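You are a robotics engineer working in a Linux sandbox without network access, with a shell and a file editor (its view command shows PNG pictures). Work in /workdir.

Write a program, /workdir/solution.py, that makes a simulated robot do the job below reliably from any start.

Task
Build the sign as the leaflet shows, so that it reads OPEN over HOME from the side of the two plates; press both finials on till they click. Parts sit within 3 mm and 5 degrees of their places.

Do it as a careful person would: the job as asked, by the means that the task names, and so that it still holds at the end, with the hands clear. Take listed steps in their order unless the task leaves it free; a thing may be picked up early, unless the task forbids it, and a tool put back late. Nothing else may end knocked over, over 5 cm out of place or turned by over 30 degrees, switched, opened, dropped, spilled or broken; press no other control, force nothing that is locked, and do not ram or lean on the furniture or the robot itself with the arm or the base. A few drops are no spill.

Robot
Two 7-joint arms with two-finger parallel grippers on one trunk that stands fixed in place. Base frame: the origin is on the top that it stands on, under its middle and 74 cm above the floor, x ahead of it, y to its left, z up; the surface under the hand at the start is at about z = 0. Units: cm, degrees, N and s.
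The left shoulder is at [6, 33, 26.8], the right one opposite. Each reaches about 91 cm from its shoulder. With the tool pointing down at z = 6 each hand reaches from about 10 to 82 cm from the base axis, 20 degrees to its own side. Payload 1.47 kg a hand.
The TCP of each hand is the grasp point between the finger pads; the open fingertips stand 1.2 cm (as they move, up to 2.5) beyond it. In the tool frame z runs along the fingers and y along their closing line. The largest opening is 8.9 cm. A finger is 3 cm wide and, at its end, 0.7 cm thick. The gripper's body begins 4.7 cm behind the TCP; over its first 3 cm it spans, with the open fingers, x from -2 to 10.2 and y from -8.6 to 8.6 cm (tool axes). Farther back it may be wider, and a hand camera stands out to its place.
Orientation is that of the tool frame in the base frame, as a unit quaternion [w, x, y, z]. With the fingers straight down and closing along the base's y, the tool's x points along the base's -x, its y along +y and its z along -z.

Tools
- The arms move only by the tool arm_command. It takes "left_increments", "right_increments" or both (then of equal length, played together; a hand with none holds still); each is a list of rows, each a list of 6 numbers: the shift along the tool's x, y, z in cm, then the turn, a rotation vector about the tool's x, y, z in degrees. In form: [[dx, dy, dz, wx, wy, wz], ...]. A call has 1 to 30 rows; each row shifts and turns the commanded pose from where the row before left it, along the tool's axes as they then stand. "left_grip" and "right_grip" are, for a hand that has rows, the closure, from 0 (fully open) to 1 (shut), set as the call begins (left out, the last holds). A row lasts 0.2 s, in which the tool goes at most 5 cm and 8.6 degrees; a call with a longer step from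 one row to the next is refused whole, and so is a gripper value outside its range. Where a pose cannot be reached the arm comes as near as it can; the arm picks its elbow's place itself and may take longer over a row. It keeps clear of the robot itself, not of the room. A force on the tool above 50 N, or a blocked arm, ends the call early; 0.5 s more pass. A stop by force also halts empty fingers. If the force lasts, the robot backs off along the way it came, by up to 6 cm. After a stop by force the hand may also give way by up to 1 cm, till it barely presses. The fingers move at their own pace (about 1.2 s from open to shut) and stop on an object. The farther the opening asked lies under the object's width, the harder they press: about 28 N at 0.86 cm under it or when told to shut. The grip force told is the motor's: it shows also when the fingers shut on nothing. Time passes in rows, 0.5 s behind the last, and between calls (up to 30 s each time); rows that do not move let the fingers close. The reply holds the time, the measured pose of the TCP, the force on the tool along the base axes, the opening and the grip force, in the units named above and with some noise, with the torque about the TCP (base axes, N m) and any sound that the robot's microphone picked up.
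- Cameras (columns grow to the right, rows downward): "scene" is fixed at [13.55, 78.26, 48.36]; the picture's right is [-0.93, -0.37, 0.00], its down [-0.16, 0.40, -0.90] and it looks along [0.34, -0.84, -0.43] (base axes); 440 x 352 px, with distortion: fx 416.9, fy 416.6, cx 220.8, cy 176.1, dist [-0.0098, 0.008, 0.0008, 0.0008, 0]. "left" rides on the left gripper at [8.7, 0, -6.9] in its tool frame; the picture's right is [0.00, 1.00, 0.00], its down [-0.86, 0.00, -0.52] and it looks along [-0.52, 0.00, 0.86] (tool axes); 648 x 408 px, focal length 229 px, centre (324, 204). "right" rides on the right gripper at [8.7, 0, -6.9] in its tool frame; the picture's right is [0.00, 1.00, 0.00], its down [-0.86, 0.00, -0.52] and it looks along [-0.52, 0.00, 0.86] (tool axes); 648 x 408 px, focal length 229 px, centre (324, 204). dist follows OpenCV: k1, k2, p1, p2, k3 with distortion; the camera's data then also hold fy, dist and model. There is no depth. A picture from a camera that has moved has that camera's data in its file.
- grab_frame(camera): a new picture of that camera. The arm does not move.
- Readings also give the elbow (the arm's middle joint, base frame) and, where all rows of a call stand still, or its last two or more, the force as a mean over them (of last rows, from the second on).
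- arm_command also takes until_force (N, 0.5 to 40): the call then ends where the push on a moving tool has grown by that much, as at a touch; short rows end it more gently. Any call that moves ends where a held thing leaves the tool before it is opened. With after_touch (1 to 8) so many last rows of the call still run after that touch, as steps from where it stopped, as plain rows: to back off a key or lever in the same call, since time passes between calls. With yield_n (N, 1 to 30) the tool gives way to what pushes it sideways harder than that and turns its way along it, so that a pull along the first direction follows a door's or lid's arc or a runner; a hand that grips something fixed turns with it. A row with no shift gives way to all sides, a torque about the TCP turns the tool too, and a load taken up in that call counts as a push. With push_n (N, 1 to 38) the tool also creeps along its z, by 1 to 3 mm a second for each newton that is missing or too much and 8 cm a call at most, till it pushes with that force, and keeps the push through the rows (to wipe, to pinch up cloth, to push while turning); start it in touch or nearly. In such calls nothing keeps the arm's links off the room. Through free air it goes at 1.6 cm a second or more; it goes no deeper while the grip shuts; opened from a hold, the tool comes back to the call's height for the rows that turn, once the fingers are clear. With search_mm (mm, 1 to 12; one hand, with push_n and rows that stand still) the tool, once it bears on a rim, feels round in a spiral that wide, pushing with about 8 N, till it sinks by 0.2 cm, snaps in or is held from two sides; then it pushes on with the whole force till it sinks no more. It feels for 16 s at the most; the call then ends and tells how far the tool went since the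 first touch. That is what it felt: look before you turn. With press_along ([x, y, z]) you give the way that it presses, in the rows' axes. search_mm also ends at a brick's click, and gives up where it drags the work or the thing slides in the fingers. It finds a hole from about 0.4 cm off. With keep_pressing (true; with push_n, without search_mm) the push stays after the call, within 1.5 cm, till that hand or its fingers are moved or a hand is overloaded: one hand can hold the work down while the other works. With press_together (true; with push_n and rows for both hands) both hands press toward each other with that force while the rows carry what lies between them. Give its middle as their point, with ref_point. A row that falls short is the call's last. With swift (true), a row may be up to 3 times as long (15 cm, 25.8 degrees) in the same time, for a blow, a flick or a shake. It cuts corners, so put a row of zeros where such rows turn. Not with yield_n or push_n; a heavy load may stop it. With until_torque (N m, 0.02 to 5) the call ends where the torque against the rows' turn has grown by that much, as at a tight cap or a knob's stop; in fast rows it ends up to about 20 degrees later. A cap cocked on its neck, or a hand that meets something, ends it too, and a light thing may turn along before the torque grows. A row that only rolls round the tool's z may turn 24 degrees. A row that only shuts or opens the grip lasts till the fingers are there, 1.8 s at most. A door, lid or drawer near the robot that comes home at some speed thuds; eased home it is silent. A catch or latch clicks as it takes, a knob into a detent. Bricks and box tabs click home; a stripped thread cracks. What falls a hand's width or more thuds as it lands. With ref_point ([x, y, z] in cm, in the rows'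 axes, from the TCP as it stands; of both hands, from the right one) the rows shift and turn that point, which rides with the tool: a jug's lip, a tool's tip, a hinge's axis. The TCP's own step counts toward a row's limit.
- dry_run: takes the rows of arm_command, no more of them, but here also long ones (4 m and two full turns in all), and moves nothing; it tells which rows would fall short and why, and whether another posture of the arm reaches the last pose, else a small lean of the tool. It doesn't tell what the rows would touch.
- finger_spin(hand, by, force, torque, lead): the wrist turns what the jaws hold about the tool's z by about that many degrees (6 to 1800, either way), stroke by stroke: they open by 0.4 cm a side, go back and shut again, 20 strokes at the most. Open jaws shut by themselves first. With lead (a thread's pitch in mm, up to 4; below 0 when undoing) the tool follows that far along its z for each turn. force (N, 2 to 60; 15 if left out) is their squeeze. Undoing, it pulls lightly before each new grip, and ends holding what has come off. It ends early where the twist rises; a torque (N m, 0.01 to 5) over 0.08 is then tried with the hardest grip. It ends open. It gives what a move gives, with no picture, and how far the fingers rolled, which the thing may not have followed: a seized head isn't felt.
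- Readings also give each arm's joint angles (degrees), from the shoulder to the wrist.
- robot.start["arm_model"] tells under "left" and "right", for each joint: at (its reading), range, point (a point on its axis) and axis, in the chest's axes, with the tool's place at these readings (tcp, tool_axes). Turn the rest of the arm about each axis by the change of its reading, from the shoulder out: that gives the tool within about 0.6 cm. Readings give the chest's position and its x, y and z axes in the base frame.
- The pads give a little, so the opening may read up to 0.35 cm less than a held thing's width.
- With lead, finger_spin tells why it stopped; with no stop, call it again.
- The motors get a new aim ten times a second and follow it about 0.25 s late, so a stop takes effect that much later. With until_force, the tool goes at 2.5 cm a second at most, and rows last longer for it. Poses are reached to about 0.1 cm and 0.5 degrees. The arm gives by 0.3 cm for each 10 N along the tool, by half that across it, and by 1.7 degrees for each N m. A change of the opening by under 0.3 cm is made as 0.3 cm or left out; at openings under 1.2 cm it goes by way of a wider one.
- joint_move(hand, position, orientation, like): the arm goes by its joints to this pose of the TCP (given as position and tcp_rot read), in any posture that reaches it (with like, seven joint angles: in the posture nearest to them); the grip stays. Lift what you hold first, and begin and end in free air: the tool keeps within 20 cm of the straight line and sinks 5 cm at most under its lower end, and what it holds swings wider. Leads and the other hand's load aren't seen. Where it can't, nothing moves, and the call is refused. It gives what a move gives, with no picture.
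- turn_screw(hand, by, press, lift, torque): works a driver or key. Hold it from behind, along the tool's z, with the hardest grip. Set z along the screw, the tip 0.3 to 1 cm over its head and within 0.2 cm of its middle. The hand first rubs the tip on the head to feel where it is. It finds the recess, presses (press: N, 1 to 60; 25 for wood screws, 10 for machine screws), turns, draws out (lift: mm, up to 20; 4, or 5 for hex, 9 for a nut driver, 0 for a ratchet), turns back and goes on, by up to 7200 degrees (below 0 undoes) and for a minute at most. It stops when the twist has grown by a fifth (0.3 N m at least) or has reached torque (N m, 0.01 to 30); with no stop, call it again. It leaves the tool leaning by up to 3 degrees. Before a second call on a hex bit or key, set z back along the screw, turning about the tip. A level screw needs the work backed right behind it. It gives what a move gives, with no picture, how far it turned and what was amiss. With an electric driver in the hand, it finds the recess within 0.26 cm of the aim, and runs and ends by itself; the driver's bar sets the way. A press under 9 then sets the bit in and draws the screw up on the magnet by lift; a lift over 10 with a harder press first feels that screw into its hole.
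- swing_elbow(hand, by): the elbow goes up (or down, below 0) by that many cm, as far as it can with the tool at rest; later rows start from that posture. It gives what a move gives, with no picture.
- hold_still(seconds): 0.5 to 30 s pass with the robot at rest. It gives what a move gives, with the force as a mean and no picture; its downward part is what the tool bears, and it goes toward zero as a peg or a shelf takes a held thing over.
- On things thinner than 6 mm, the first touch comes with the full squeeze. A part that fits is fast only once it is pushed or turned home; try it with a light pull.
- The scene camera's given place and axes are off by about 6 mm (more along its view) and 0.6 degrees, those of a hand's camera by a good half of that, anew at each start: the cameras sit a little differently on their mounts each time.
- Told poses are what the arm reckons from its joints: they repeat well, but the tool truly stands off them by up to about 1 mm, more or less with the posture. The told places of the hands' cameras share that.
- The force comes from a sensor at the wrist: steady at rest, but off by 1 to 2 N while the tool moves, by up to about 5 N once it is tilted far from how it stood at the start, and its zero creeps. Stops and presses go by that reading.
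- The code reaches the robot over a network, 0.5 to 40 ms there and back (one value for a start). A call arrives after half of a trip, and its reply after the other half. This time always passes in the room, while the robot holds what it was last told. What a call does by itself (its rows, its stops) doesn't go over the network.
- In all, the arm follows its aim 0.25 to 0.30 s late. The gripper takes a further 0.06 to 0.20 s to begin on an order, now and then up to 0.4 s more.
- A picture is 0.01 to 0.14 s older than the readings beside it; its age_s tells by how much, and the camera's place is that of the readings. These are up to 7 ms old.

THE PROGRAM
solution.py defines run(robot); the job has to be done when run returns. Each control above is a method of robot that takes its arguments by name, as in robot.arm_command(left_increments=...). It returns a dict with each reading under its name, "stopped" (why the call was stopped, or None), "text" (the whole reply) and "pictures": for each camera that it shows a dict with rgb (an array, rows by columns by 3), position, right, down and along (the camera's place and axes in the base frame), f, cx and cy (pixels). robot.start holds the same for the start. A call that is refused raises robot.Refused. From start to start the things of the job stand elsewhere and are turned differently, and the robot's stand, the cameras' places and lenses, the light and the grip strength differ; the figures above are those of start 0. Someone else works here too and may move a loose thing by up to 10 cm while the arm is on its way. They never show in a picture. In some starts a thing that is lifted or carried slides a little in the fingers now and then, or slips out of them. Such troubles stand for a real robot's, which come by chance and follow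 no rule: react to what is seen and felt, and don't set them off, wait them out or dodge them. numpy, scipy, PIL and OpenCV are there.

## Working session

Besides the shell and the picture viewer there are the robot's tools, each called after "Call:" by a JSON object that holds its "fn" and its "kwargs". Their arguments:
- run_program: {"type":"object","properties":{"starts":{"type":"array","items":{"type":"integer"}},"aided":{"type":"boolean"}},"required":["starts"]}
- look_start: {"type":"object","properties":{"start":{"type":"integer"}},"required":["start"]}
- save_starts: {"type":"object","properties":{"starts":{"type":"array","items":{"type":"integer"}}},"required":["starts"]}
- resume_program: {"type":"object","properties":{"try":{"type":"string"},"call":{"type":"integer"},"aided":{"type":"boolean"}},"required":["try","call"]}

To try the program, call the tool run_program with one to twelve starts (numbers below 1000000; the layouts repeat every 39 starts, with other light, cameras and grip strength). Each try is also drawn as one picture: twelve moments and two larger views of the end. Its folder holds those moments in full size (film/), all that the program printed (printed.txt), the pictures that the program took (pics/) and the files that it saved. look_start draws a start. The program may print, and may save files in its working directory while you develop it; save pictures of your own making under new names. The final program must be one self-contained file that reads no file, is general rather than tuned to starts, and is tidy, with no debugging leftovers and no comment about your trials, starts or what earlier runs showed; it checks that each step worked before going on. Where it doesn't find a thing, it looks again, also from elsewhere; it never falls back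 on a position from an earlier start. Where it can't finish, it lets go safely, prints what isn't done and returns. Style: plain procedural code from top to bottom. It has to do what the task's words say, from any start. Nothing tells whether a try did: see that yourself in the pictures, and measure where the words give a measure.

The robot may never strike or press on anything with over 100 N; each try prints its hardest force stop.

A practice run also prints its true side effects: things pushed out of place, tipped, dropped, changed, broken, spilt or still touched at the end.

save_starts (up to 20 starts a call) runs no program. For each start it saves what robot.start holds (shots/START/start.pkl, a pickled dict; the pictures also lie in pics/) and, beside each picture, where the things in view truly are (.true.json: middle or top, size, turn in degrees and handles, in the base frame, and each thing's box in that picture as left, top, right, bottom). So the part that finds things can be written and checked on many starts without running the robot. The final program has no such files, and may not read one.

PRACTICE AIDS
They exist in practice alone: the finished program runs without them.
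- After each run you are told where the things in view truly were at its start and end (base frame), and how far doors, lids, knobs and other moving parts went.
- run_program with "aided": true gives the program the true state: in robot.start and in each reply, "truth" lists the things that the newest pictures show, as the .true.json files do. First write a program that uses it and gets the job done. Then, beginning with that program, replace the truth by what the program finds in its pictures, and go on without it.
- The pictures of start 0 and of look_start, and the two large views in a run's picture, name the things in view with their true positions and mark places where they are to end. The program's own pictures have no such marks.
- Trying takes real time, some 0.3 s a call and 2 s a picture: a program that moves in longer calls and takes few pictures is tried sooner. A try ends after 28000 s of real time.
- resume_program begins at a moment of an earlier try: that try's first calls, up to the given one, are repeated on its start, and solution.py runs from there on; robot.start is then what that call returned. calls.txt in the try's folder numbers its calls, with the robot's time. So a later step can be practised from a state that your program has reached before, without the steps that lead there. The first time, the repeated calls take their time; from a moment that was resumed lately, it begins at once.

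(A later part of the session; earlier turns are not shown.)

View /workdir/view/p.png

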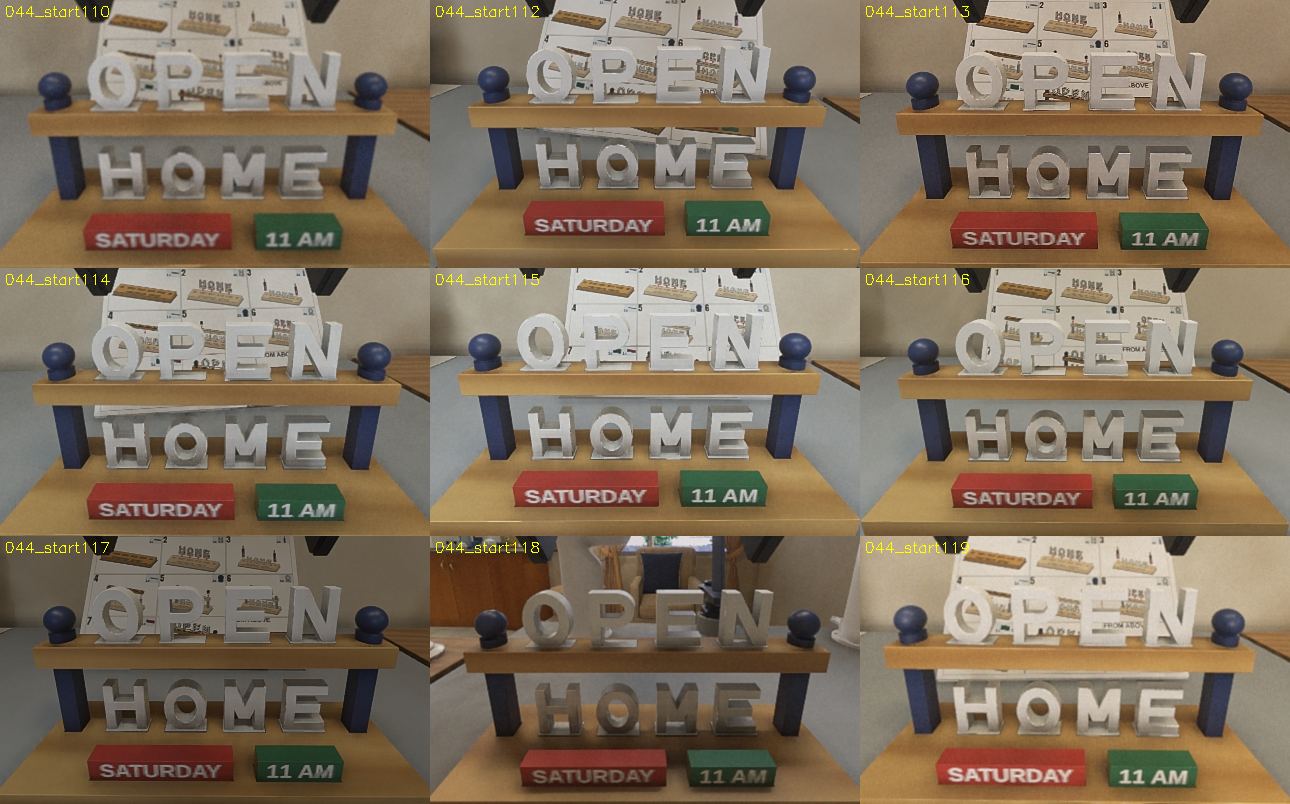

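```bash
cd /workdir && cat dev/fin.py; cat dev/tl.py; cat dev/seq.py; ls runs/044_start111; cat runs/044_start111/printed.txt
```

```text
# last hand-camera picture of runs, turned upright
import glob,cv2,numpy as np,sys
ims=[]
for R in sys.argv[1:]:
    f=sorted(glob.glob(f'/workdir/runs/{R}/pics/*.png'),key=lambda f:int(f.split('/')[-1].split('_')[0]))[-1]
    im=cv2.imread(f)[::-1,::-1][140:,110:540].copy(); cv2.putText(im,R.split('/')[-1],(4,16),0,0.5,(0,255,255),1); ims.append(im)
while len(ims)%3: ims.append(ims[0]*0)
cv2.imwrite('/workdir/view/p.png',np.concatenate([np.concatenate(ims[i:i+3],1) for i in range(0,len(ims),3)],0))
# timeline of clean runs: the searches (4 pictures from 22 cm above one spot) and the picture before each
import glob,json,cv2,numpy as np,sys
ims=[]
for R in sys.argv[1:]:
    fs=sorted(glob.glob(f'/workdir/runs/{R}/pics/*.json'),key=lambda f:int(f.split('/')[-1].split('_')[0]))[3:]
    C=[l.split() for l in open(f'/workdir/runs/{R}/calls.txt')]
    G=[c for c in C if 'grab_frame' in c]
    P=[json.load(open(f)) for f in fs]
    tcp=[]
    for p in P:
        Rm=np.c_[p['right'],p['down'],p['along']]
        tcp.append(np.array(p['position'])+Rm@np.array([0,8.663*0.856-6.855*0.517,8.663*0.517+6.855*0.856]))
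    tcp=np.array(tcp); ev=[]; i=13
    while i<len(P)-2:
        if tcp[i,2]>19 and np.linalg.norm(tcp[i+1]-tcp[i])<16 and np.linalg.norm(tcp[i+2]-tcp[i])<16 and min(tcp[i+1,2],tcp[i+2,2])>21 and abs(np.dot(P[i]['right'],P[i+1]['right']))<0.9 and abs(np.dot(P[i+2]['right'],P[i+1]['right']))<0.9 and i<len(P)-4:
            ev.append(f"t{float(G[i][1]):.0f}{tcp[i].round()}")
            for k in (i-1,i):
                im=cv2.resize(cv2.imread(fs[k][:-4]+'png'),None,fx=.5,fy=.5,interpolation=cv2.INTER_AREA); cv2.putText(im,R[-3:]+' t'+G[k][1],(4,16),0,0.5,(0,255,255),1); ims.append(im)
            i+=4
        else: i+=1
    print(R,len(P),'pics',C[-1][1],'s',' '.join(ev))
while len(ims)%4: ims.append(ims[0]*0)
if ims: cv2.imwrite('/workdir/view/p.png',np.concatenate([np.concatenate(ims[i:i+4],1) for i in range(0,len(ims),4)],0))
# seq.py RUN t0 t1 [every] [cols]
import glob,json,cv2,numpy as np,sys
R,t0,t1=sys.argv[1],float(sys.argv[2]),float(sys.argv[3]); ev=int(sys.argv[4]) if len(sys.argv)>4 else 1; n=int(sys.argv[5]) if len(sys.argv)>5 else 6
fs=sorted(glob.glob(f'/workdir/runs/{R}/pics/*.png'),key=lambda f:int(f.split('/')[-1].split('_')[0]))[3:]
G=[l.split() for l in open(f'/workdir/runs/{R}/calls.txt') if 'grab_frame' in l]
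ims=[]
for f,g in [(f,g) for f,g in zip(fs,G) if t0<=float(g[1])<=t1][::ev]:
    im=cv2.resize(cv2.imread(f),None,fx=2.3/n,fy=2.3/n,interpolation=cv2.INTER_AREA); cv2.putText(im,f"{g[1]} {f.split('_')[-1][0]}",(4,14),0,0.45,(0,255,255),1); ims.append(im)
print(len(ims))
while len(ims)%n: ims.append(ims[0]*0)
cv2.imwrite('/workdir/view/p.png',np.concatenate([np.concatenate(ims[i:i+n],1) for i in range(0,len(ims),n)],0))
calls.txt
film
film.png
pics
printed.txt
solution.py
Not done: finial, O, P, E, N, day, time
```

View /workdir/runs/044_start111/film.png

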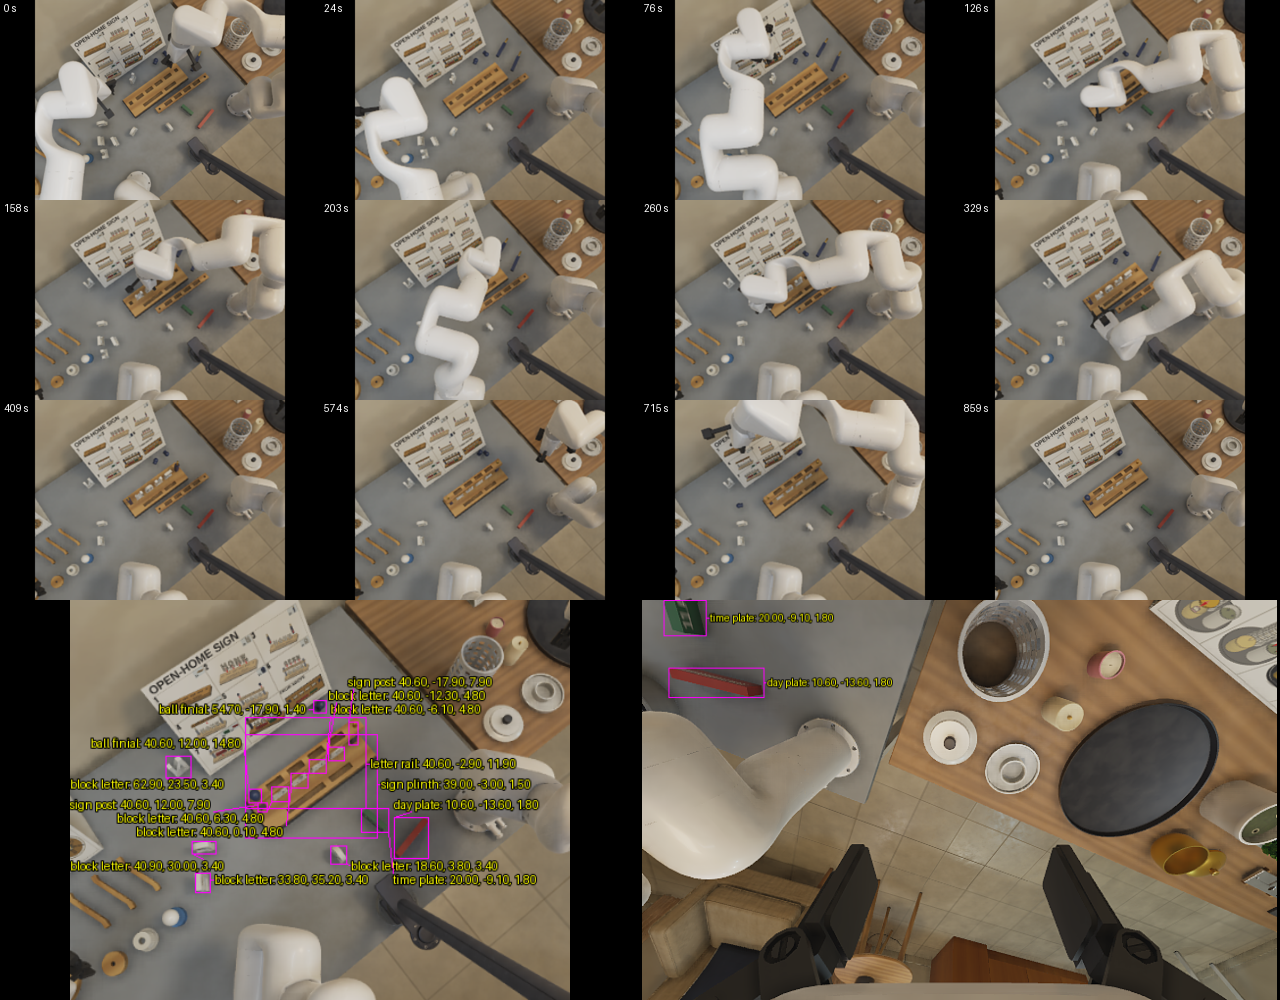

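```bash
cd /workdir && python3 dev/tl.py 044_start1{10..19}; cp view/p.png view/tl044.png; tail -70 runs/044_start111/calls.txt | cut -c1-120
```

```text
044_start110 137 pics 836.8 s 
044_start111 152 pics 858.9 s t343[ 38. -31.  22.] t436[27. -9. 22.] t553[ 52. -13.  22.]
044_start112 139 pics 836.1 s 
044_start113 137 pics 859.4 s 
044_start114 133 pics 847.5 s 
044_start115 133 pics 769.6 s 
044_start116 136 pics 876.5 s 
044_start117 143 pics 889.3 s t363[ 46. -32.  22.]
044_start118 146 pics 855.0 s 
044_start119 137 pics 856.3 s 
404 742.2 s arm_command
405 742.2 s grab_frame
406 743.5 s arm_command
407 743.5 s grab_frame
408 744.6 s arm_command
409 748.0 s arm_command
410 751.6 s arm_command
411 752.8 s arm_command
412 754.4 s arm_command
413 754.4 s grab_frame
414 758.9 s arm_command
415 760.5 s joint_move
416 760.5 s grab_frame
417 762.2 s joint_move
418 762.2 s grab_frame
419 763.6 s joint_move
420 763.6 s grab_frame
421 766.0 s joint_move
422 766.0 s grab_frame
423 768.4 s joint_move
424 768.4 s grab_frame
425 774.0 s joint_move
426 774.0 s grab_frame
427 776.2 s joint_move
428 776.2 s grab_frame
429 777.9 s joint_move
430 780.2 s joint_move
431 782.6 s arm_command
432 785.6 s joint_move
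433 786.5 s joint_move
434 786.5 s grab_frame
435 787.8 s joint_move
436 787.8 s grab_frame
437 791.0 s joint_move
438 791.0 s grab_frame
439 793.3 s joint_move
440 793.3 s grab_frame
441 799.9 s joint_move
442 799.9 s grab_frame
443 810.1 s joint_move
444 810.1 s grab_frame
445 812.6 s joint_move
446 812.6 s grab_frame
447 814.6 s joint_move
448 814.6 s grab_frame
449 817.1 s joint_move
450 817.2 s grab_frame
451 818.8 s joint_move
452 818.8 s grab_frame
453 821.1 s joint_move
454 821.1 s grab_frame
455 823.8 s joint_move
456 825.7 s joint_move
457 825.7 s grab_frame
458 827.5 s joint_move
459 827.5 s grab_frame
460 829.6 s joint_move
461 829.6 s grab_frame
462 832.9 s joint_move
463 833.0 s grab_frame
464 836.5 s joint_move
465 836.5 s grab_frame
466 838.8 s joint_move
467 838.8 s grab_frame
468 848.7 s joint_move
469 852.3 s joint_move
470 854.1 s joint_move
471 854.2 s grab_frame
472 856.6 s joint_move
473 858.9 s joint_move
```

```bash
cd /workdir && python3 dev/seq.py 044_start111 540 770 1 6; sed -n 290,404p runs/044_start111/calls.txt | awk '{printf "%s:%s:%s ", $1,$2,substr($4,1,1)}'
```

```text
46
290:532.0:j 291:533.5:j 292:535.0:j 293:535.0:g 294:536.6:a 295:536.6:g 296:538.7:a 297:538.8:g 298:540.1:a 299:541.7:a 300:543.1:a 301:544.8:a 302:547.7:j 303:549.5:j 304:552.5:j 305:552.6:g 306:556.0:j 307:556.1:g 308:558.8:j 309:558.8:g 310:565.0:j 311:565.1:g 312:574.0:j 313:574.0:g 314:578.4:j 315:578.4:g 316:579.7:j 317:579.7:g 318:582.9:j 319:583.0:g 320:585.0:j 321:585.0:g 322:587.1:j 323:588.7:a 324:590.2:j 325:590.2:g 326:592.2:j 327:592.2:g 328:594.0:j 329:594.0:g 330:596.7:j 331:596.8:g 332:599.0:j 333:599.0:g 334:604.2:j 335:604.2:g 336:606.7:j 337:606.7:g 338:621.5:j 339:621.6:g 340:623.9:j 341:623.9:g 342:628.2:j 343:628.2:g 344:631.4:j 345:631.4:g 346:633.9:j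 347:633.9:g 348:636.0:j 349:636.0:g 350:638.1:j 351:641.5:j 352:641.5:g 353:644.0:j 354:644.0:g 355:646.6:j 356:646.6:g 357:649.3:j 358:649.4:g 359:651.3:j 360:651.3:g 361:653.1:j 362:653.1:g 363:677.8:a 364:678.8:j 365:685.5:j 366:686.8:j 367:686.9:g 368:688.3:a 369:688.4:g 370:690.5:a 371:690.5:g 372:692.0:a 373:693.8:a 374:693.8:g 375:697.1:j 376:698.8:j 377:700.6:j 378:702.4:j 379:702.4:g 380:705.0:a 381:707.1:a 382:708.0:a 383:709.9:a 384:715.3:j 385:717.0:j 386:719.3:j 387:721.7:a 388:723.6:j 389:725.2:j 390:725.2:g 391:726.9:a 392:727.0:g 393:729.2:a 394:729.3:g 395:730.8:a 396:732.6:a 397:732.6:g 398:734.8:j 399:736.5:j 400:738.2:j 401:739.9:j 402:740.8:j 403:740.8:g 404:742.2:a 
```

View /workdir/view/p.png

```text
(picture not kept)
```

```bash
cd /workdir && cat src/i_job.py
```

```text
# ---------------------------------------------------------------- handling parts

def holding():
    load = state["load"]
    return abs(gap_of(load["hand"]) - load["width"]) < 0.6 and state["reading"][load["hand"] + "_grasp_force"] > 5


def take(part, plan):
    """Grips a part and lifts it; tells whether it is in the hand."""
    hand, spot = plan["hand"], middle_of(part["kind"], part["pose"])[:3, 3]
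    if not go_to(hand, plan["posture"], plan["width"] + JAW_PLAY):
        return False
    for share in (0.45, 0, None):
        view, short = look(hand), False
        gone = [each for each in loose() if (not still_there(each, view) if each is part else vanished(each, view))]
        if share is not None and not gone:
            goal = moved(part["pose"] @ plan["grip"], share * plan["out"])
            glide(hand, goal, 1.2, **({} if share else {"until_force": 6}))
            if not near(tool(hand), goal, 0.7, 3):
                state["missed"].append((hand, plan["posture"]))
                gone, short = [part] * bool(state["reading"]["stopped"]), True
        if gone or short:
            withdraw(hand)
            if gone:
                find_again(gone, spot, AS_LAID)
            return False
    play(hand, [[0.0] * 6], 0)
    offset = (inv(goal) @ tool(hand))[:3, 3] * (1, 0, 1)
    state["load"] = {"part": part, "kind": part["kind"], "hand": hand, "width": plan["width"], "origin": part["pose"],
                     "pose": inv(plan["grip"] @ shift(*offset)), "astray": False}
    part.update(pose=None, traces=[] if holding() else part["traces"])
    if holding() and glide(hand, moved(tool(hand), plan["out"]), 1.5) and holding():
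        see_held(look(hand))
        if not state["load"]["astray"]:
            return True
    give_up_load()
    return False


def bring(goals, rise):
    """Carries the held part to above one of the goal poses; gives the index of that pose, or None."""
    load = state["load"]
    for _ in range(2):
        (index,), (posture,), (cost,) = put_options(load["hand"], load["part"], inv(load["pose"])[None],
                                                    np.array([load["width"]]), goals, rise)
        if holding() and np.isfinite(cost) and travel(load["hand"], posture) and holding():
            return index
    return None


def open_hand(pose):
    """Releases the held part, which is then at this pose."""
    load, state["load"] = state["load"], None
    set_gap(load["hand"], load["width"] + RELEASE_PLAY)
    load["part"]["pose"] = pose


def put_down(places, drop=0.0):
    """Sets the held part down at one of these places, or lets it drop that far; tells whether it did."""
    load = state["load"]
    hand, index = load["hand"], bring(shift(z=drop) @ places, 7 if load["astray"] else 4)
    if index is None:
        return False
    see_held(look(hand))
    goal = shift(z=drop) @ places[index] @ inv(load["pose"])
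    glide(hand, moved(goal, 1.2 * UP), 0.5, until_force=3)
    glide(hand, moved(goal, -0.4 * UP), 0.2, until_force=3)
    if not holding():
        return False
    open_hand(places[index])
    withdraw(hand)
    if load["astray"]:
        load["part"]["regrips"] = load["part"].get("regrips", 0) + 1
        find_again([load["part"]], places[index][:3, 3], AS_LAID)
    return True


def give_up_load():
    """Frees the hand: it sets its part down in the open, or where it was, or just below. A part
    that has left the hand in another way is looked for."""
    load = state["load"]
    hand = load["hand"]
    if any(holding() and put_down(np.r_[open_places(load["part"]), load["origin"][None]], drop) for drop in (0, 1.5)):
        return
    if holding():
        glide(hand, moved(tool(hand), -tool(hand)[2, 3] * UP), 0.5, until_force=3)
    spot = tool(hand)[:3, 3]
    open_hand(None)
    withdraw(hand)
    find_again([load["part"]], spot, FALLEN)


def move_over(part, places):
    """Takes a part to one of these places on the table; tells whether there was a way to try."""
    plan = plan_carry(part, pick_options(part), places, 4)
    if plan and take(part, plan) and not put_down(places):
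        give_up_load()
    return plan is not None


def clear_round(part):
    """Moves the nearest loose neighbour of a part away; tells whether there was a way to try."""
    points = apply(part["pose"], part_points(part["kind"]))
    gaps = [(distances(points, part_obstacles(each["kind"], each["pose"])).min(), each)
            for each in loose() if each is not part]
    return any(move_over(each, open_places(each)) for gap, each in sorted(gaps, key=lambda pair: pair[0]) if gap < 8)


def shove(part):
    """Pushes a part that can't be gripped where it lies into the open; tells whether there was a way to try."""
    points = apply(part["pose"], part_points(part["kind"]))
    middle = np.r_[points.mean(0)[:2], max(points[:, 2].min(), 0) + 0.5]
    for pull in free_pulls(part):
        way = unit(pull)
        behind = middle + way * (((points - middle) @ way).min() - 2.2)
        plan = plan_touch(behind, (0, 20, 40, 55), part, pull + 1.2 * way)
        if plan and go_to(hand := plan["hand"], plan["posture"], 0):
            if glide(hand, shift(*behind) @ plan["way"], 0.5, until_force=4):
                glide(hand, moved(tool(hand), pull + 1.2 * way), 0.5, until_force=6)
            withdraw(hand)
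            find_again([part], middle + pull, FALLEN)
            return True
    return False


def free_up(part):
    """Tries to make a way to grip a part: by moving what crowds it, by shoving it, or else by one
    more look at how it lies. Tells whether there was a way to try."""
    crowded = len(options_among(part, sign_parts())) > len(pick_options(part))
    if crowded and clear_round(part) or shove(part) or clear_round(part):
        return True
    if len(part["traces"]) > 2:
        return False
    return find_again([part], part["pose"][:3, 3], AS_LAID)


def roll_over(rail):
    """Turns the fallen rail about its length and lets it go, so that it tips onto its next face. Tells
    whether there was a way to try."""
    rest = resting("rail", turn(x=40 if abs(rail["pose"][2, 2]) < 0.5 else 115))
    if not any(move_over(rail, shift(z=drop) @ open_places(rail, rest)) for drop in (0.5, 2, 3.5)):
        return False
    if rail["pose"] is not None:
        find_again([rail], rail["pose"][:3, 3], FALLEN)
    return True


# ---------------------------------------------------------------- seating parts

# A part may stop this far above its seat and drop the rest of the way. A plate goes in leaning, which
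# keeps the hand off the rail.
LEEWAY, PLATE_LEAN = 0.7, 20
# Where a part is tried in turn: along the pads and across them.
PROBES = np.array([(0, 0), (1, 0), (-1, 0), (0, 1), (0, -1), (1, 1), (-1, -1), (1, -1), (-1, 1),
                   (2, 0), (-2, 0)]) * (0.16, 0.13)


def base_in_sight(base, clear=True):
    """Takes a new picture and gives the pose of the base, or None. While the held part stands clear
    of the base's edges, its place in the hand is noted too."""
    load = state["load"]
    view = look(load["hand"])
    if not holding():
        return None
    if clear:
        see_held(view)
    return see_base(base, view, part_obstacles(load["kind"], view["tool"] @ load["pose"]))


def above(hand, goal):
    return tool(hand)[2, 3] - goal[2, 3]


def feel_in(step, entry):
    """Lowers the held part into its seat. Where it meets the rim, it is lifted and tried a little to
    one side. Tells whether it got there, or None if the seat doesn't show."""
    load, depth = state["load"], step["depth"]
    hand = load["hand"]
    for height in (1.3, 0.4, 0.2):
        shown = base_in_sight(step["base"], height > 1)
        if shown is None or load["astray"]:
            return None
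        goal = shown @ entry @ inv(load["pose"])
        glide(hand, moved(goal, (depth + height) * UP), 0.5, until_force=5)
    across = unit(goal[:3, 1] * (1, 1, 0))
    for i, probe in enumerate(PROBES @ (np.cross(across, UP), across)):
        if i:
            glide(hand, moved(tool(hand), max(0.3, depth + 0.25 - above(hand, goal)) * UP), 0.5)
            glide(hand, moved(goal, probe + above(hand, goal) * UP), 0.5)
        glide(hand, moved(goal, probe - 0.4 * UP), 0.15, until_force=8)
        if not holding() or above(hand, goal) < LEEWAY:
            return holding()
        if not i and load["kind"] != "finial" and note_touch(above(hand, goal) - depth + 0.04):
            break
    return False


def note_touch(early):
    """A slide along the line of sight hardly shows in a picture, but the held part then meets a rim
    this much early or late. Tells whether that has changed what is known of its place in the hand."""
    load = state["load"]
    pose = tool(load["hand"])
    sight = unit(apply(load["pose"], (0, 0, FOOT)) - MOUNT[:3, 3])
    slid = 0.27 < abs(early) < 0.9 and sight @ pose[2, :3] < -0.45
    if slid:
        load["pose"] = moved(load["pose"], -early * sight / (sight @ pose[2, :3]))
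    load["astray"] = early >= 0.9
    return slid or load["astray"]


def feel_into_groove(step, entry):
    """Lowers one end of the held plate into its slot, slides it up to the end of the slot and lowers
    the other end. Tells whether it got there, or None if the slot doesn't show."""
    load = state["load"]
    hand, end = load["hand"], shift(SIZE[load["kind"]][0] / 2)
    level = inv(step["entry"]) @ entry
    rolled = end @ turn(y=np.degrees(0.4 / end[0, 3])) @ inv(end) @ level
    for height in (1.8, 1.0):
        shown = base_in_sight(step["base"], height > 1)
        if shown is None or load["astray"]:
            return None
        place, grip = shown @ step["entry"], inv(load["pose"])
        glide(hand, moved(place @ shift(-0.45) @ rolled @ grip, height * UP), 0.5)
    start = moved(place @ shift(-0.45) @ rolled @ grip, 0.1 * UP)
    if not glide(hand, start, 0.2, until_force=4):
        return False
    glide(hand, moved(start, 0.8 * place[:3, 0]), 0.05, until_force=3)
    along = shift((tool(hand) - start)[:3, 3] @ place[:3, 0] - 0.45)
    lowered = moved(place @ along @ level @ grip, 0.1 * UP)
    glide(hand, lowered, 0.1, until_force=4)
    return wedge_in(hand, shown, lowered) and holding()


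def wedge_in(hand, plinth, lowered):
    """Draws the leaning plate against the front rim of its slot, turns it about that rim till its back
    edge is over the slot, and slides it down. Tells whether it met the rim and went down."""
    back, front_rim = plinth[:3, 1], plinth @ shift(0, PLATE_Y - 0.85, SIZE["plinth"][2])
    if glide(hand, moved(tool(hand), -0.7 * back), 0.05, until_force=3):
        return False
    drawn = moved(lowered, ((tool(hand) - lowered)[:3, 3] @ back) * back)
    turned = front_rim @ turn(x=-4) @ inv(front_rim) @ drawn
    wedged = moved(turned, -0.3 * (plinth @ turn(x=PLATE_LEAN - 4))[:3, 2])
    for goal in (turned, wedged):
        glide(hand, goal, 0.05, until_force=6)
    return above(hand, wedged) < 0.25


def feel_onto_pins(step, entry):
    """Lowers the held rail onto the posts. It hides them, so they are seen from both sides beforehand.
    Sliding would only drag the loose posts along, so it is lifted between tries. Tells whether it
    got there, or None if the posts don't show."""
    load, plinth, depth = state["load"], step["base"], step["depth"]
    hand, start, sights = load["hand"], tool(load["hand"]), []
    for side in (1, -1):
        aside = moved(start, side * 7 * plinth["pose"][:3, 1])
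        if hand_room(aside[None], gap_of(hand), obstacles_for(hand))[0] > 1 and glide(hand, aside, 2.0):
            sights.append(base_in_sight(plinth))
    sights = [pose for pose in sights if pose is not None]
    glide(hand, start, 2.0)
    if not sights:
        return None
    seat = halfway(sights[0], sights[-1]) @ entry
    misses = [shift(x, y) for x, y in [(0, 0)] + arc(0, 0, 0.2, 0.2)[::6]] + [turn(z=0.6), turn(z=-0.6)]
    for miss in misses + [shift(x, y) for x, y in arc(0, 0, 0.35, 0.35)[::3]]:
        if not holding():
            break
        see_held(look(hand))
        goal = seat @ miss @ inv(load["pose"])
        glide(hand, moved(goal, (depth + 0.4) * UP), 0.5)
        moment = np.array(state["reading"][hand + "_moment"])
        if (glide(hand, moved(goal, (depth - 0.6) * UP), 0.2, until_force=3)
                and abs((state["reading"][hand + "_moment"] - moment) @ seat[:3, 1]) < 0.15):
            glide(hand, moved(goal, -0.4 * UP), 0.2, until_force=8)
            if above(hand, goal) < LEEWAY:
                return holding()
        glide(hand, moved(tool(hand), (depth + 0.9 - above(hand, goal)) * UP), 0.5)
    return False


def tip_upright(hand, plinth):
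    """Pushes a plate that leans in its slot upright with the front finger, so that it drops in. The
    hand leans further as it does so, which keeps it off the rail."""
    tips = shift(*apply(tool(hand), (0, 0, fingertip(gap_of(hand)))))
    axes = tips @ turn(z=heading(plinth[:3, 0]))
    front = apply(inv(plinth), tips[:3, 3])[1] - gap_of(hand) / 2 * np.cos(np.radians(PLATE_LEAN + 7))
    glide(hand, axes @ shift(0, PLATE_Y - 0.9 - front, -0.1) @ turn(x=11) @ inv(axes) @ tool(hand), 0.1, until_force=4)


def press(part, force):
    """Presses on the top of a seated part with the shut fingers, and keeps up the push unless it clicks
    at once. The stroke is long, as the arm gives."""
    top, clicks = (0, 0, SIZE[part["kind"]][2]), state["clicks"]
    plan = plan_touch(apply(part["pose"], top) + 0.6 * UP, (0, 15), part, -0.8 * UP)
    if plan and go_to(hand := plan["hand"], plan["posture"], 0):
        see_base(part["base"], look(hand), [])
        goal = shift(*apply(part["pose"], top)) @ plan["way"]
        glide(hand, moved(goal, UP), 1.0)
        glide(hand, moved(goal, -3.3 * UP), 0.15, until_force=force + 2)
        if state["clicks"] == clicks and above(hand, goal) > -0.7:
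            play(hand, [[0.0] * 6] * 10, push_n=force, press_along=(-goal[2, :3]).tolist())
        glide(hand, moved(goal, 7 * UP), 1.0)


def insert(step):
    """Puts the held part into its seat; tells whether it left the hand there."""
    load, base = state["load"], step["base"]
    hand, kind = load["hand"], load["kind"]
    for _ in range(3):
        index = bring(step_goals(step), step["depth"] + 2.5)
        if index is None:
            return False
        feel = feel_onto_pins if kind == "rail" else feel_into_groove if kind in PLATE_X else feel_in
        entered = feel(step, turned_alike(kind, step["entry"])[index])
        if entered or not holding():
            if entered and kind == "finial":
                glide(hand, moved(tool(hand), -2 * UP), 0.1, until_force=24)
            open_hand(base["pose"] @ step["seat"])
            if entered and kind in PLATE_X:
                tip_upright(hand, base["pose"])
            withdraw(hand)
            return True
        glide(hand, moved(tool(hand), UP * (10 if entered is None else 2.5)), 1.0)
        if load["astray"] or entered is None and not find_sign([look(hand)]):
            return False
    return False


def confirm(part, base, seat, hand):
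    """Looks at a part that was just put in, if need be from other sides. Notes it as seated if it
    is, and else finds out where it is."""
    kind = part["kind"]
    views = [] if kind in GLYPHS else [look(hand)]
    for azimuth in (60, 120, None):
        if views and sits(part, base, seat, views[-1]):
            part.update(base=base, seat=seat, pose=base["pose"] @ seat)
            state["seated"].append(part)
            return True
        if azimuth:
            views += visit([viewpoint(middle_of(kind, part["pose"])[:3, 3], heading(base["pose"][:3, 0]) + azimuth,
                                      12, 15, (0, -25, 25))])
    views, cover = views or [look(hand)], cover_for(part)
    tilt = 100 / max(SIZE[kind])
    tilts = [np.eye(4), turn(x=20), turn(x=-20)] + [turn(y=k * tilt) for k in (-2, -1, 1, 2)]
    starts = [moved(part["pose"], height * UP) @ each for height in (0, 0.8, 1.6) for each in tilts]
    poses = [refine(kind, start, views, ANYHOW, reaches=(8, 6, 4, 3, 2, 2), cover=cover) for start in starts]
    part["pose"] = max(poses, key=lambda pose: match(kind, pose, views, cover))
    if match(kind, part["pose"], views, cover)[1] < LEAST_MATCH[COLOUR[kind]] + 0.1:
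        find_again([part], part["pose"][:3, 3], FALLEN)
    return False


# ---------------------------------------------------------------- the job

MOVES_PER_STEP = 30


def leaflet_steps():
    """For each step: the part, the base that takes it and its seat there; the pose in which it is
    let go and how deep it has gone in by then."""
    plinth, rail = state["parts"][:2]
    row = shift(0, ROW_Y, SIZE["plinth"][2] - SLOT_DEPTH)
    top = shift(z=SIZE["rail"][2])
    pin = SIZE["post"][2] - SHOULDER
    steps = [(kind, plinth, row @ shift(x), SLOT_DEPTH) for kind, x in zip("HOME", LETTER_X)]
    steps += [("post", plinth, row @ shift(x), SLOT_DEPTH) for x in POST_X]
    steps += [("rail", plinth, row @ shift(z=SHOULDER), pin)]
    steps += [("finial", rail, top @ shift(x), pin - top[2, 3]) for x in POST_X]
    steps += [(kind, rail, top @ shift(x, 0, -SLOT_DEPTH), SLOT_DEPTH) for kind, x in zip("OPEN", LETTER_X)]
    steps = [{"kind": kind, "base": base, "seat": seat, "entry": seat, "depth": depth}
             for kind, base, seat, depth in steps]
    return steps + [{"kind": kind, "base": plinth, "seat": shift(x, PLATE_Y, row[2, 3]), "depth": 0.5,
                     "entry": shift(x, PLATE_Y + 0.25, 2.77) @ turn(x=PLATE_LEAN)} for kind, x in PLATE_X.items()]


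def step_goals(step):
    return turned_alike(step["kind"], step["base"]["pose"] @ step["entry"])


def attempt(step):
    """Makes one move towards a step of the leaflet: gives the part if that seated it, False if
    there is more to try, and None if nothing can be done."""
    kind, goals, rise = step["kind"], step_goals(step), step["depth"] + 2.5
    if not any(part["kind"] == kind for part in loose()):
        sought = [part for part in lost(state["parts"]) if part["kind"] == kind]
        return False if look_all_over(sought, [], (FALLEN, PROPPED)) else None
    shut_in = shut_in_by(kind, step["base"]["pose"] @ step["seat"])
    parts = [part for part in shut_in if part["kind"] == kind] or [part for part in loose() if part["kind"] == kind]
    plan, part = min(((plan_carry(part, pick_options(part), goals, rise), part) for part in parts),
                     key=lambda pair: cost_of(pair[0]))
    if any(move_over(each, open_places(each)) or clear_round(each) for each in shut_in if each is not part):
        return False
    fallen = COLOUR[kind] != "blue" and part["pose"][2, 2] < 0.97
    hard = cost_of(plan) > (HARD_PLATE_CARRY if kind in PLATE_X else HARD_CARRY) and not part.get("stopped_over")
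    if kind == "rail" and part["pose"][2, 2] < 0.7:
        return False if roll_over(part) or free_up(part) else None
    if plan is None or fallen or hard:
        part["stopped_over"] = True
        if move_over(part, best_stopovers(part, goals, rise)):
            return False
    if plan is None:
        return False if free_up(part) else None
    if not take(part, plan):
        return False
    if not insert(step):
        give_up_load()
        return False
    return confirm(part, step["base"], step["seat"], plan["hand"]) and part


def build(step):
    """Does one step of the leaflet; tells whether it is done."""
    clicks, state["missed"] = state["clicks"], []
    for _ in range(MOVES_PER_STEP):
        part = attempt(step)
        if part is not False:
            break
    if part and step["kind"] == "finial":
        for force in (28, 38, 38):
            if state["clicks"] == clicks:
                press(part, force)
        return state["clicks"] > clicks
    return bool(part)


def run(robot):
    kinds = ["plinth", "rail", "day", "time", "post", "post", "finial", "finial", *"HOMEOPEN"]
    state.update(robot=robot, reading=robot.start, arm_model=robot.start["arm_model"],
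                 chest=np.array(robot.start["chest position"]), leaflet=None, sides=(-44, 46),
                 parts=[{"kind": kind, "pose": None, "traces": []} for kind in kinds], seated=[],
                 load=None, missed=[], clicks=0, dice=np.random.default_rng(0), aimed=dict.fromkeys(HANDS, np.eye(4)),
                 camera_error=dict.fromkeys(HANDS, np.eye(4)), bias=dict.fromkeys(HANDS, np.zeros(3)))
    undone = leaflet_steps()
    if survey():
        while undone and build(undone[0]):
            undone.pop(0)
        undone += missing_from_sign()
        for hand in sorted(HANDS, key=parked):
            park(hand)
    print("Not done: " + ", ".join(each["kind"] for each in undone) if undone else "The sign is built.")
```

```bash
cd /workdir && cat src/h_look.py
```

```text
# ---------------------------------------------------------------- looking round

# Places over the table, from the plinth, and the ways in which the camera faces there.
STATIONS = ((12, 32, 180), (12, 26, 60), (-2, 40, 110), (-16, 32, 160), (-14, 16, -110), (8, 8, 130),
            (-18, -4, 180), (10, -4, -60), (12, -26, -130), (-2, -30, -70), (-16, -24, -160), (-16, -8, -70))
GROUPS = (["rail"], ["day"], ["time"], ["post"], ["finial"], list(GLYPHS))
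STRICT, LENIENT = 0.12, 0.04


def best_plinth(views):
    finds = [find for spot in likely_spots(votes(views, "wood", 3.0), "plinth", np.eye(4), 3)
             for find in search("plinth", spot, np.eye(4), views, 2.0, 0.4) if find["match"][1] > 0.45]
    return max(finds, key=evidence_of)["pose"] if finds else None


def find_plinth(views):
    """Finds the plinth and the leaflet behind it, in these views or else in more from high above."""
    for y in (0, -35, 30, None):
        pose = best_plinth(views)
        if pose is not None:
            leaflet, share = find_leaflet(views, pose)
            if share > LEAST_MATCH["white"]:
                state["parts"][0]["pose"], state["leaflet"] = pose, leaflet
                return True
        if y is not None:
            views += visit([viewpoint(np.array([32.0, y, 0]), 0, 32, 0, (0, -30, 30))])
    return False


def tour(stations, middle, height):
    return visit([viewpoint(middle * (1, 1, 0) + (x, y, 0), azimuth, height, 0, (0, -30, 30))
                  for x, y, azimuth in stations])


def close_up(part):
    """A viewpoint that shows a part well: the face of a letter or plate, or anything else from above."""
    kind, pose = part["kind"], part["pose"]
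    lean = 15 if kind in GLYPHS or kind in PLATE_X else 0
    return viewpoint(middle_of(kind, pose)[:3, 3], heading(pose[:3, 1]), 13, lean, (0, -25, 25, 180, 155, 205))


def lost(among):
    return [part for part in among if part["pose"] is None]


def lose(part, spot):
    """Notes that a part has to be looked for, and where it was last thought to be."""
    part.update(pose=None, traces=part["traces"] + [spot], stopped_over=False)


def identify(views, manner, least):
    """Finds the lost parts in these views. Those that are in doubt get a closer look, and then have
    to match by this much better than the least, or more if they lie in an unusual way."""
    for kinds in GROUPS:
        parts = [part for part in lost(state["parts"]) if part["kind"] in kinds]
        doubtful = [part for part in locate(parts, views, manner)
                    if part["excess"] < STRICT or part["lead"] < 60 or manner]
        views += visit([close_up(part) for part in doubtful])
        for part in doubtful:
            part["pose"] = None
        unusual = (0, 0.12, 0.2 if "H" in kinds else 0.08)[manner] * ("finial" not in kinds)
        for part in locate(lost(parts) if doubtful else [], views, manner):
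            if part["excess"] < max(least, unusual):
                part["pose"] = None
            elif manner and part["kind"] in PLATE_X and print_side(part, views) < 0:
                part["pose"] = part["pose"] @ shift(z=SIZE[part["kind"]][2]) @ turn(x=180)
    for part in loose():
        y = middle_of(part["kind"], part["pose"])[1, 3] - state["leaflet"][1, 3]
        state["sides"] = min(state["sides"][0], y - 7), max(state["sides"][1], y + 5)


def print_side(plate, views):
    """How much lighter a plate's faces are near its top edge, where its words are, than near the other."""
    (width, depth, height), pose = SIZE[plate["kind"]], plate["pose"]
    xs, zs = np.linspace(-0.3, 0.3, 30) * width, np.linspace(0.4, height - 0.4, 10)
    total, weights, cover = 0.0, 0.2 / 30 ** 2, cover_for(plate) + [TABLE]
    for view in nearest_views(views, middle_of(plate["kind"], pose)[:3, 3], 6):
        eye = apply(inv(pose), camera_of(view)[:3, 3])
        points = apply(pose, corners(xs, (np.sign(eye[1]) * depth / 2,), zs))
        pixels, distance = project(view, points)
        if (in_sight(view, pixels, distance) & ~hidden(points, camera_of(view)[:3, 3], cover)).all():
            lower, upper = sample(smooth(view), pixels).min(1).reshape(30, 2, 5).mean((0, 2)) + 10
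            weight = max(abs(unit(eye)[1]) - 0.3, 0) / length(eye) ** 2
            total, weights = total + weight * np.log(upper / lower), weights + weight
    return total / weights


def look_all_over(parts, views, manners):
    """Tours the table, from other sides each time, till these parts are found; tells whether they are."""
    for turn_by, nearer, least in ((100, 8, STRICT), (-100, 3, LENIENT)):
        stations = [(x - nearer, y, azimuth + turn_by) for x, y, azimuth in STATIONS]
        views += tour(stations, state["parts"][0]["pose"][:3, 3], 26)
        if all_found(parts, views, manners, least):
            return True
    return False


def all_found(parts, views, manners, least):
    """Looks for lost parts that lie in each of these manners in turn; tells whether these are found."""
    for manner in manners:
        if lost(parts):
            identify(views, manner, least)
    return not lost(parts)


def survey():
    """Finds all that belongs to the job; tells whether at least the plinth shows."""
    views = [make_view(hand, state["reading"]["pictures"][hand], gap_of(hand)) for hand in HANDS]
    if not find_plinth(views):
        return False
    views += tour(STATIONS, state["parts"][0]["pose"][:3, 3], 26)
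    calibrate(views)
    if not all_found(state["parts"], views, [AS_LAID], LENIENT):
        look_all_over(state["parts"], views, [AS_LAID])
    return True


def find_again(parts, spot, manner):
    """Looks for parts that aren't where they were, and for any that went with them: first round
    that spot, then all over."""
    for part in parts:
        lose(part, spot if part["pose"] is None else part["pose"][:3, 3])
    views = tour([(0, 0, azimuth) for azimuth in (0, 90, 180, 270)], spot, 22)
    for part in loose():
        shares = [refit(part, view)[1] for view in views if shows_well(view, part, 42)]
        if shares and np.mean(shares) < 1:
            lose(part, part["pose"][:3, 3])
            parts = parts + [part]
    manners = range(manner, PROPPED + 1)
    return all_found(parts, views, manners, STRICT) or look_all_over(parts, views, manners)


# ---------------------------------------------------------------- watching parts

IN_HAND = np.array([0.15, 0.03, 0.1, 0.3, 0.7, 0.3])
SLID = np.array([0.4, 0.03, 0.4, 0.3, 1.0, 0.3])
SIGN_PLAY = np.array([0.3, 0.3, 0.15, 0.15, 0.15, 0.6])
SEAT_PLAY = np.array([0.08, 0.08, 0.3, 2.0, 2.0, 1.0])


def cover_for(part):
    """What may hide a part's edges."""
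    return [box for each in known() if each is not part for box in part_obstacles(each["kind"], each["pose"])]


def best_slide(models, view, axes, span):
    """The shift along two axes that best lays models (kind, pose, cover) on a view's edges."""
    slides = np.mgrid[-10:11, -10:11].reshape(2, -1).T / 10
    found = sum(agreement(view, kind, pose, "coarse", slides * span, cover, axes)[0] for kind, pose, cover in models)
    return shift(*slides[np.argmax(found * (1 - 0.15 * length(slides)))] * span @ axes)


def refit(part, view):
    """The best pose of a loose part near its known one, and how well the view bears it out."""
    kind, cover = part["kind"], cover_for(part)
    pose = best_slide([(kind, part["pose"], cover)], view, np.eye(3)[:2], 1.0) @ part["pose"]
    pose = refine(kind, pose, [view], ON_TABLE / (3, 3, 1, 1, 1, 2), middle_of(kind, pose), cover=cover)
    return pose, match(kind, pose, [view], cover)[1] / LEAST_MATCH[COLOUR[kind]]


def false_alarms(part):
    """How often a part was missed where it has turned out to be."""
    return sum(length(spot - part["pose"][:3, 3]) < 1 for spot in part["traces"])


def still_there(part, view):
    """Refines a loose part's pose in a close view; tells whether it shows there or is hidden by others."""
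    seen, whole = (agreement(view, part["kind"], part["pose"], "fine", cover=cover)[1]
                   for cover in (cover_for(part), ()))
    if seen < 0.35 * whole:
        return True
    pose, borne_out = refit(part, view)
    there = borne_out > 1.3 or borne_out > 1 and tint(part["kind"], pose, [view]) > 0.4
    if there:
        part["pose"] = pose
    return there or false_alarms(part) > 1


def shows_well(view, part, distance):
    """Whether most of a part's place is in a view, within this distance."""
    kind, pose, eye = part["kind"], part["pose"], camera_of(view)[:3, 3]
    points = seen_outline(view, kind, pose, cover_for(part) + robot_obstacles() + room_obstacles()[:1])[0]
    return (length(pose[:3, 3] - eye) < distance
            and in_sight(view, *project(view, points)).sum() > 0.7 * len(outline(kind, apply(inv(pose), eye))[0]))


def vanished(part, view):
    return not false_alarms(part) and shows_well(view, part, 28) and refit(part, view)[1] < 0.6


def crosswise_share(view, kind, pose):
    """How well a view bears out those edges of a held part that show a slide between the pads."""
    found, sought = agreement(view, kind, pose, "fine", crosswise=True)
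    return found[0] / (sought + 5)


def see_held(view):
    """Notes where the held part is in the hand. It may have swung between the pads or slid, most
    likely downward. If it shows nowhere near, it is astray and has to be gripped anew."""
    load = state["load"]
    kind, expected, pads = load["kind"], view["tool"] @ load["pose"], view["tool"] @ shift(z=1.5)
    pose = refine(kind, expected, [view], IN_HAND, pads)
    share = crosswise_share(view, kind, pose)
    if share < 0.5:
        across = unit(np.cross(pads[:3, 1], UP))
        axes = np.array([np.cross(pads[:3, 1], across), across])
        slides, rivals = np.mgrid[-0.9:1.51:0.1, -0.9:0.91:0.15].reshape(2, -1).T, [(share + 0.15, pose)]
        costs = np.hypot(slides[:, 0] * np.where(slides[:, 0] > 0, 0.1, 0.2), slides[:, 1] * 0.3)
        for notch in (0, -1, 1, -2, 2, -4, 4, -6, 6):
            swung = pads @ turn(y=notch * 26 / max(SIZE[kind])) @ inv(pads) @ expected
            found = agreement(view, kind, swung, "coarse", slides, axes=axes, crosswise=True)[0]
            i = np.argmax(found * (1 - 2 * costs))
            rival = refine(kind, moved(swung, slides[i] @ axes), [view], SLID, pads)
            rivals.append((crosswise_share(view, kind, rival) - 0.1 * abs(notch) ** 0.7 - costs[i], rival))
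        pose = max(rivals, key=lambda rival: rival[0])[1]
    load["pose"] = inv(view["tool"]) @ pose
    load["astray"] |= crosswise_share(view, kind, pose) < 0.22 - 0.15 * load["part"].get("regrips", 0)


def moved_models(models, motion):
    return [(kind, motion @ pose, [(motion @ middle, half, radius) for middle, half, radius in cover])
            for kind, pose, cover in models]


def see_sign(view, cover):
    """How the plinth and all that sits on it stand off their known places in this view, or None."""
    plinth = state["parts"][0]
    models = [(part["kind"], part["pose"], cover + cover_for(part)) for part in sign_parts()]
    slid = best_slide(models, view, view["told"][:3, :2].T, 0.6)
    motion = fit_together(moved_models(models, slid), [view], SIGN_PLAY, slid @ plinth["pose"], REACHES) @ slid
    found, sought = np.sum([np.hstack(agreement(view, kind, pose, "fine", cover=boxes))
                            for kind, pose, boxes in moved_models(models, motion)], 0)
    return motion if found > 0.35 * sought else None


def see_base(base, view, cover):
    """The pose of the plinth or the rail as this view shows it, or None. Their places are noted."""
    motion = see_sign(view, cover)
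    if motion is None:
        return None
    plinth = state["parts"][0]
    shown, pose = motion @ plinth["pose"], motion @ base["pose"]
    if base is not plinth:
        pose = refine(base["kind"], pose, [view], np.array([0.1, 0.1, 0.03, 0.1, 0.1, 0.3]), reaches=(3, 2, 1.5),
                      cover=cover + cover_for(base))
        base["seat"] = levelled(inv(shown) @ pose, base["seat"][2, 3])
    move_sign(levelled(shown, 0))
    return pose


def levelled(pose, height):
    return shift(*pose[:2, 3], height) @ turn(z=heading(pose[:3, 0]))


def move_sign(pose):
    state["parts"][0]["pose"] = pose
    for part in state["seated"]:
        part["pose"] = part["base"]["pose"] @ part["seat"]


def find_sign(views):
    """Finds the plinth anew; tells whether it shows."""
    pose = best_plinth(views) if views else None
    if pose is not None:
        move_sign(pose)
    return pose is not None


def sits(part, base, seat, view):
    """Whether a view shows a part in its seat."""
    kind, cover = part["kind"], cover_for(part)
    shown = see_base(base, view, [])
    if shown is None:
        return False
    pose = refine(kind, shown @ seat, [view], SEAT_PLAY, cover=cover)
    return match(kind, pose, [view], cover)[1] > LEAST_MATCH[COLOUR[kind]] and near(pose, shown @ seat, 0.28, 4.5)


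def missing_from_sign():
    """Takes a last look at the sign from the front; gives the seated parts that don't show there."""
    plinth = state["parts"][0]
    missing = state["seated"]
    for x in (0, -10, 10):
        spot = apply(plinth["pose"], (x, 0, 15))
        for view in visit([viewpoint(spot, heading(plinth["pose"][:3, 1]), 12, 45, (0, -15, 15))] if missing else []):
            see_base(plinth, view, [])
            missing = [part for part in missing if refit(part, view)[1] < 1]
    return missing
```

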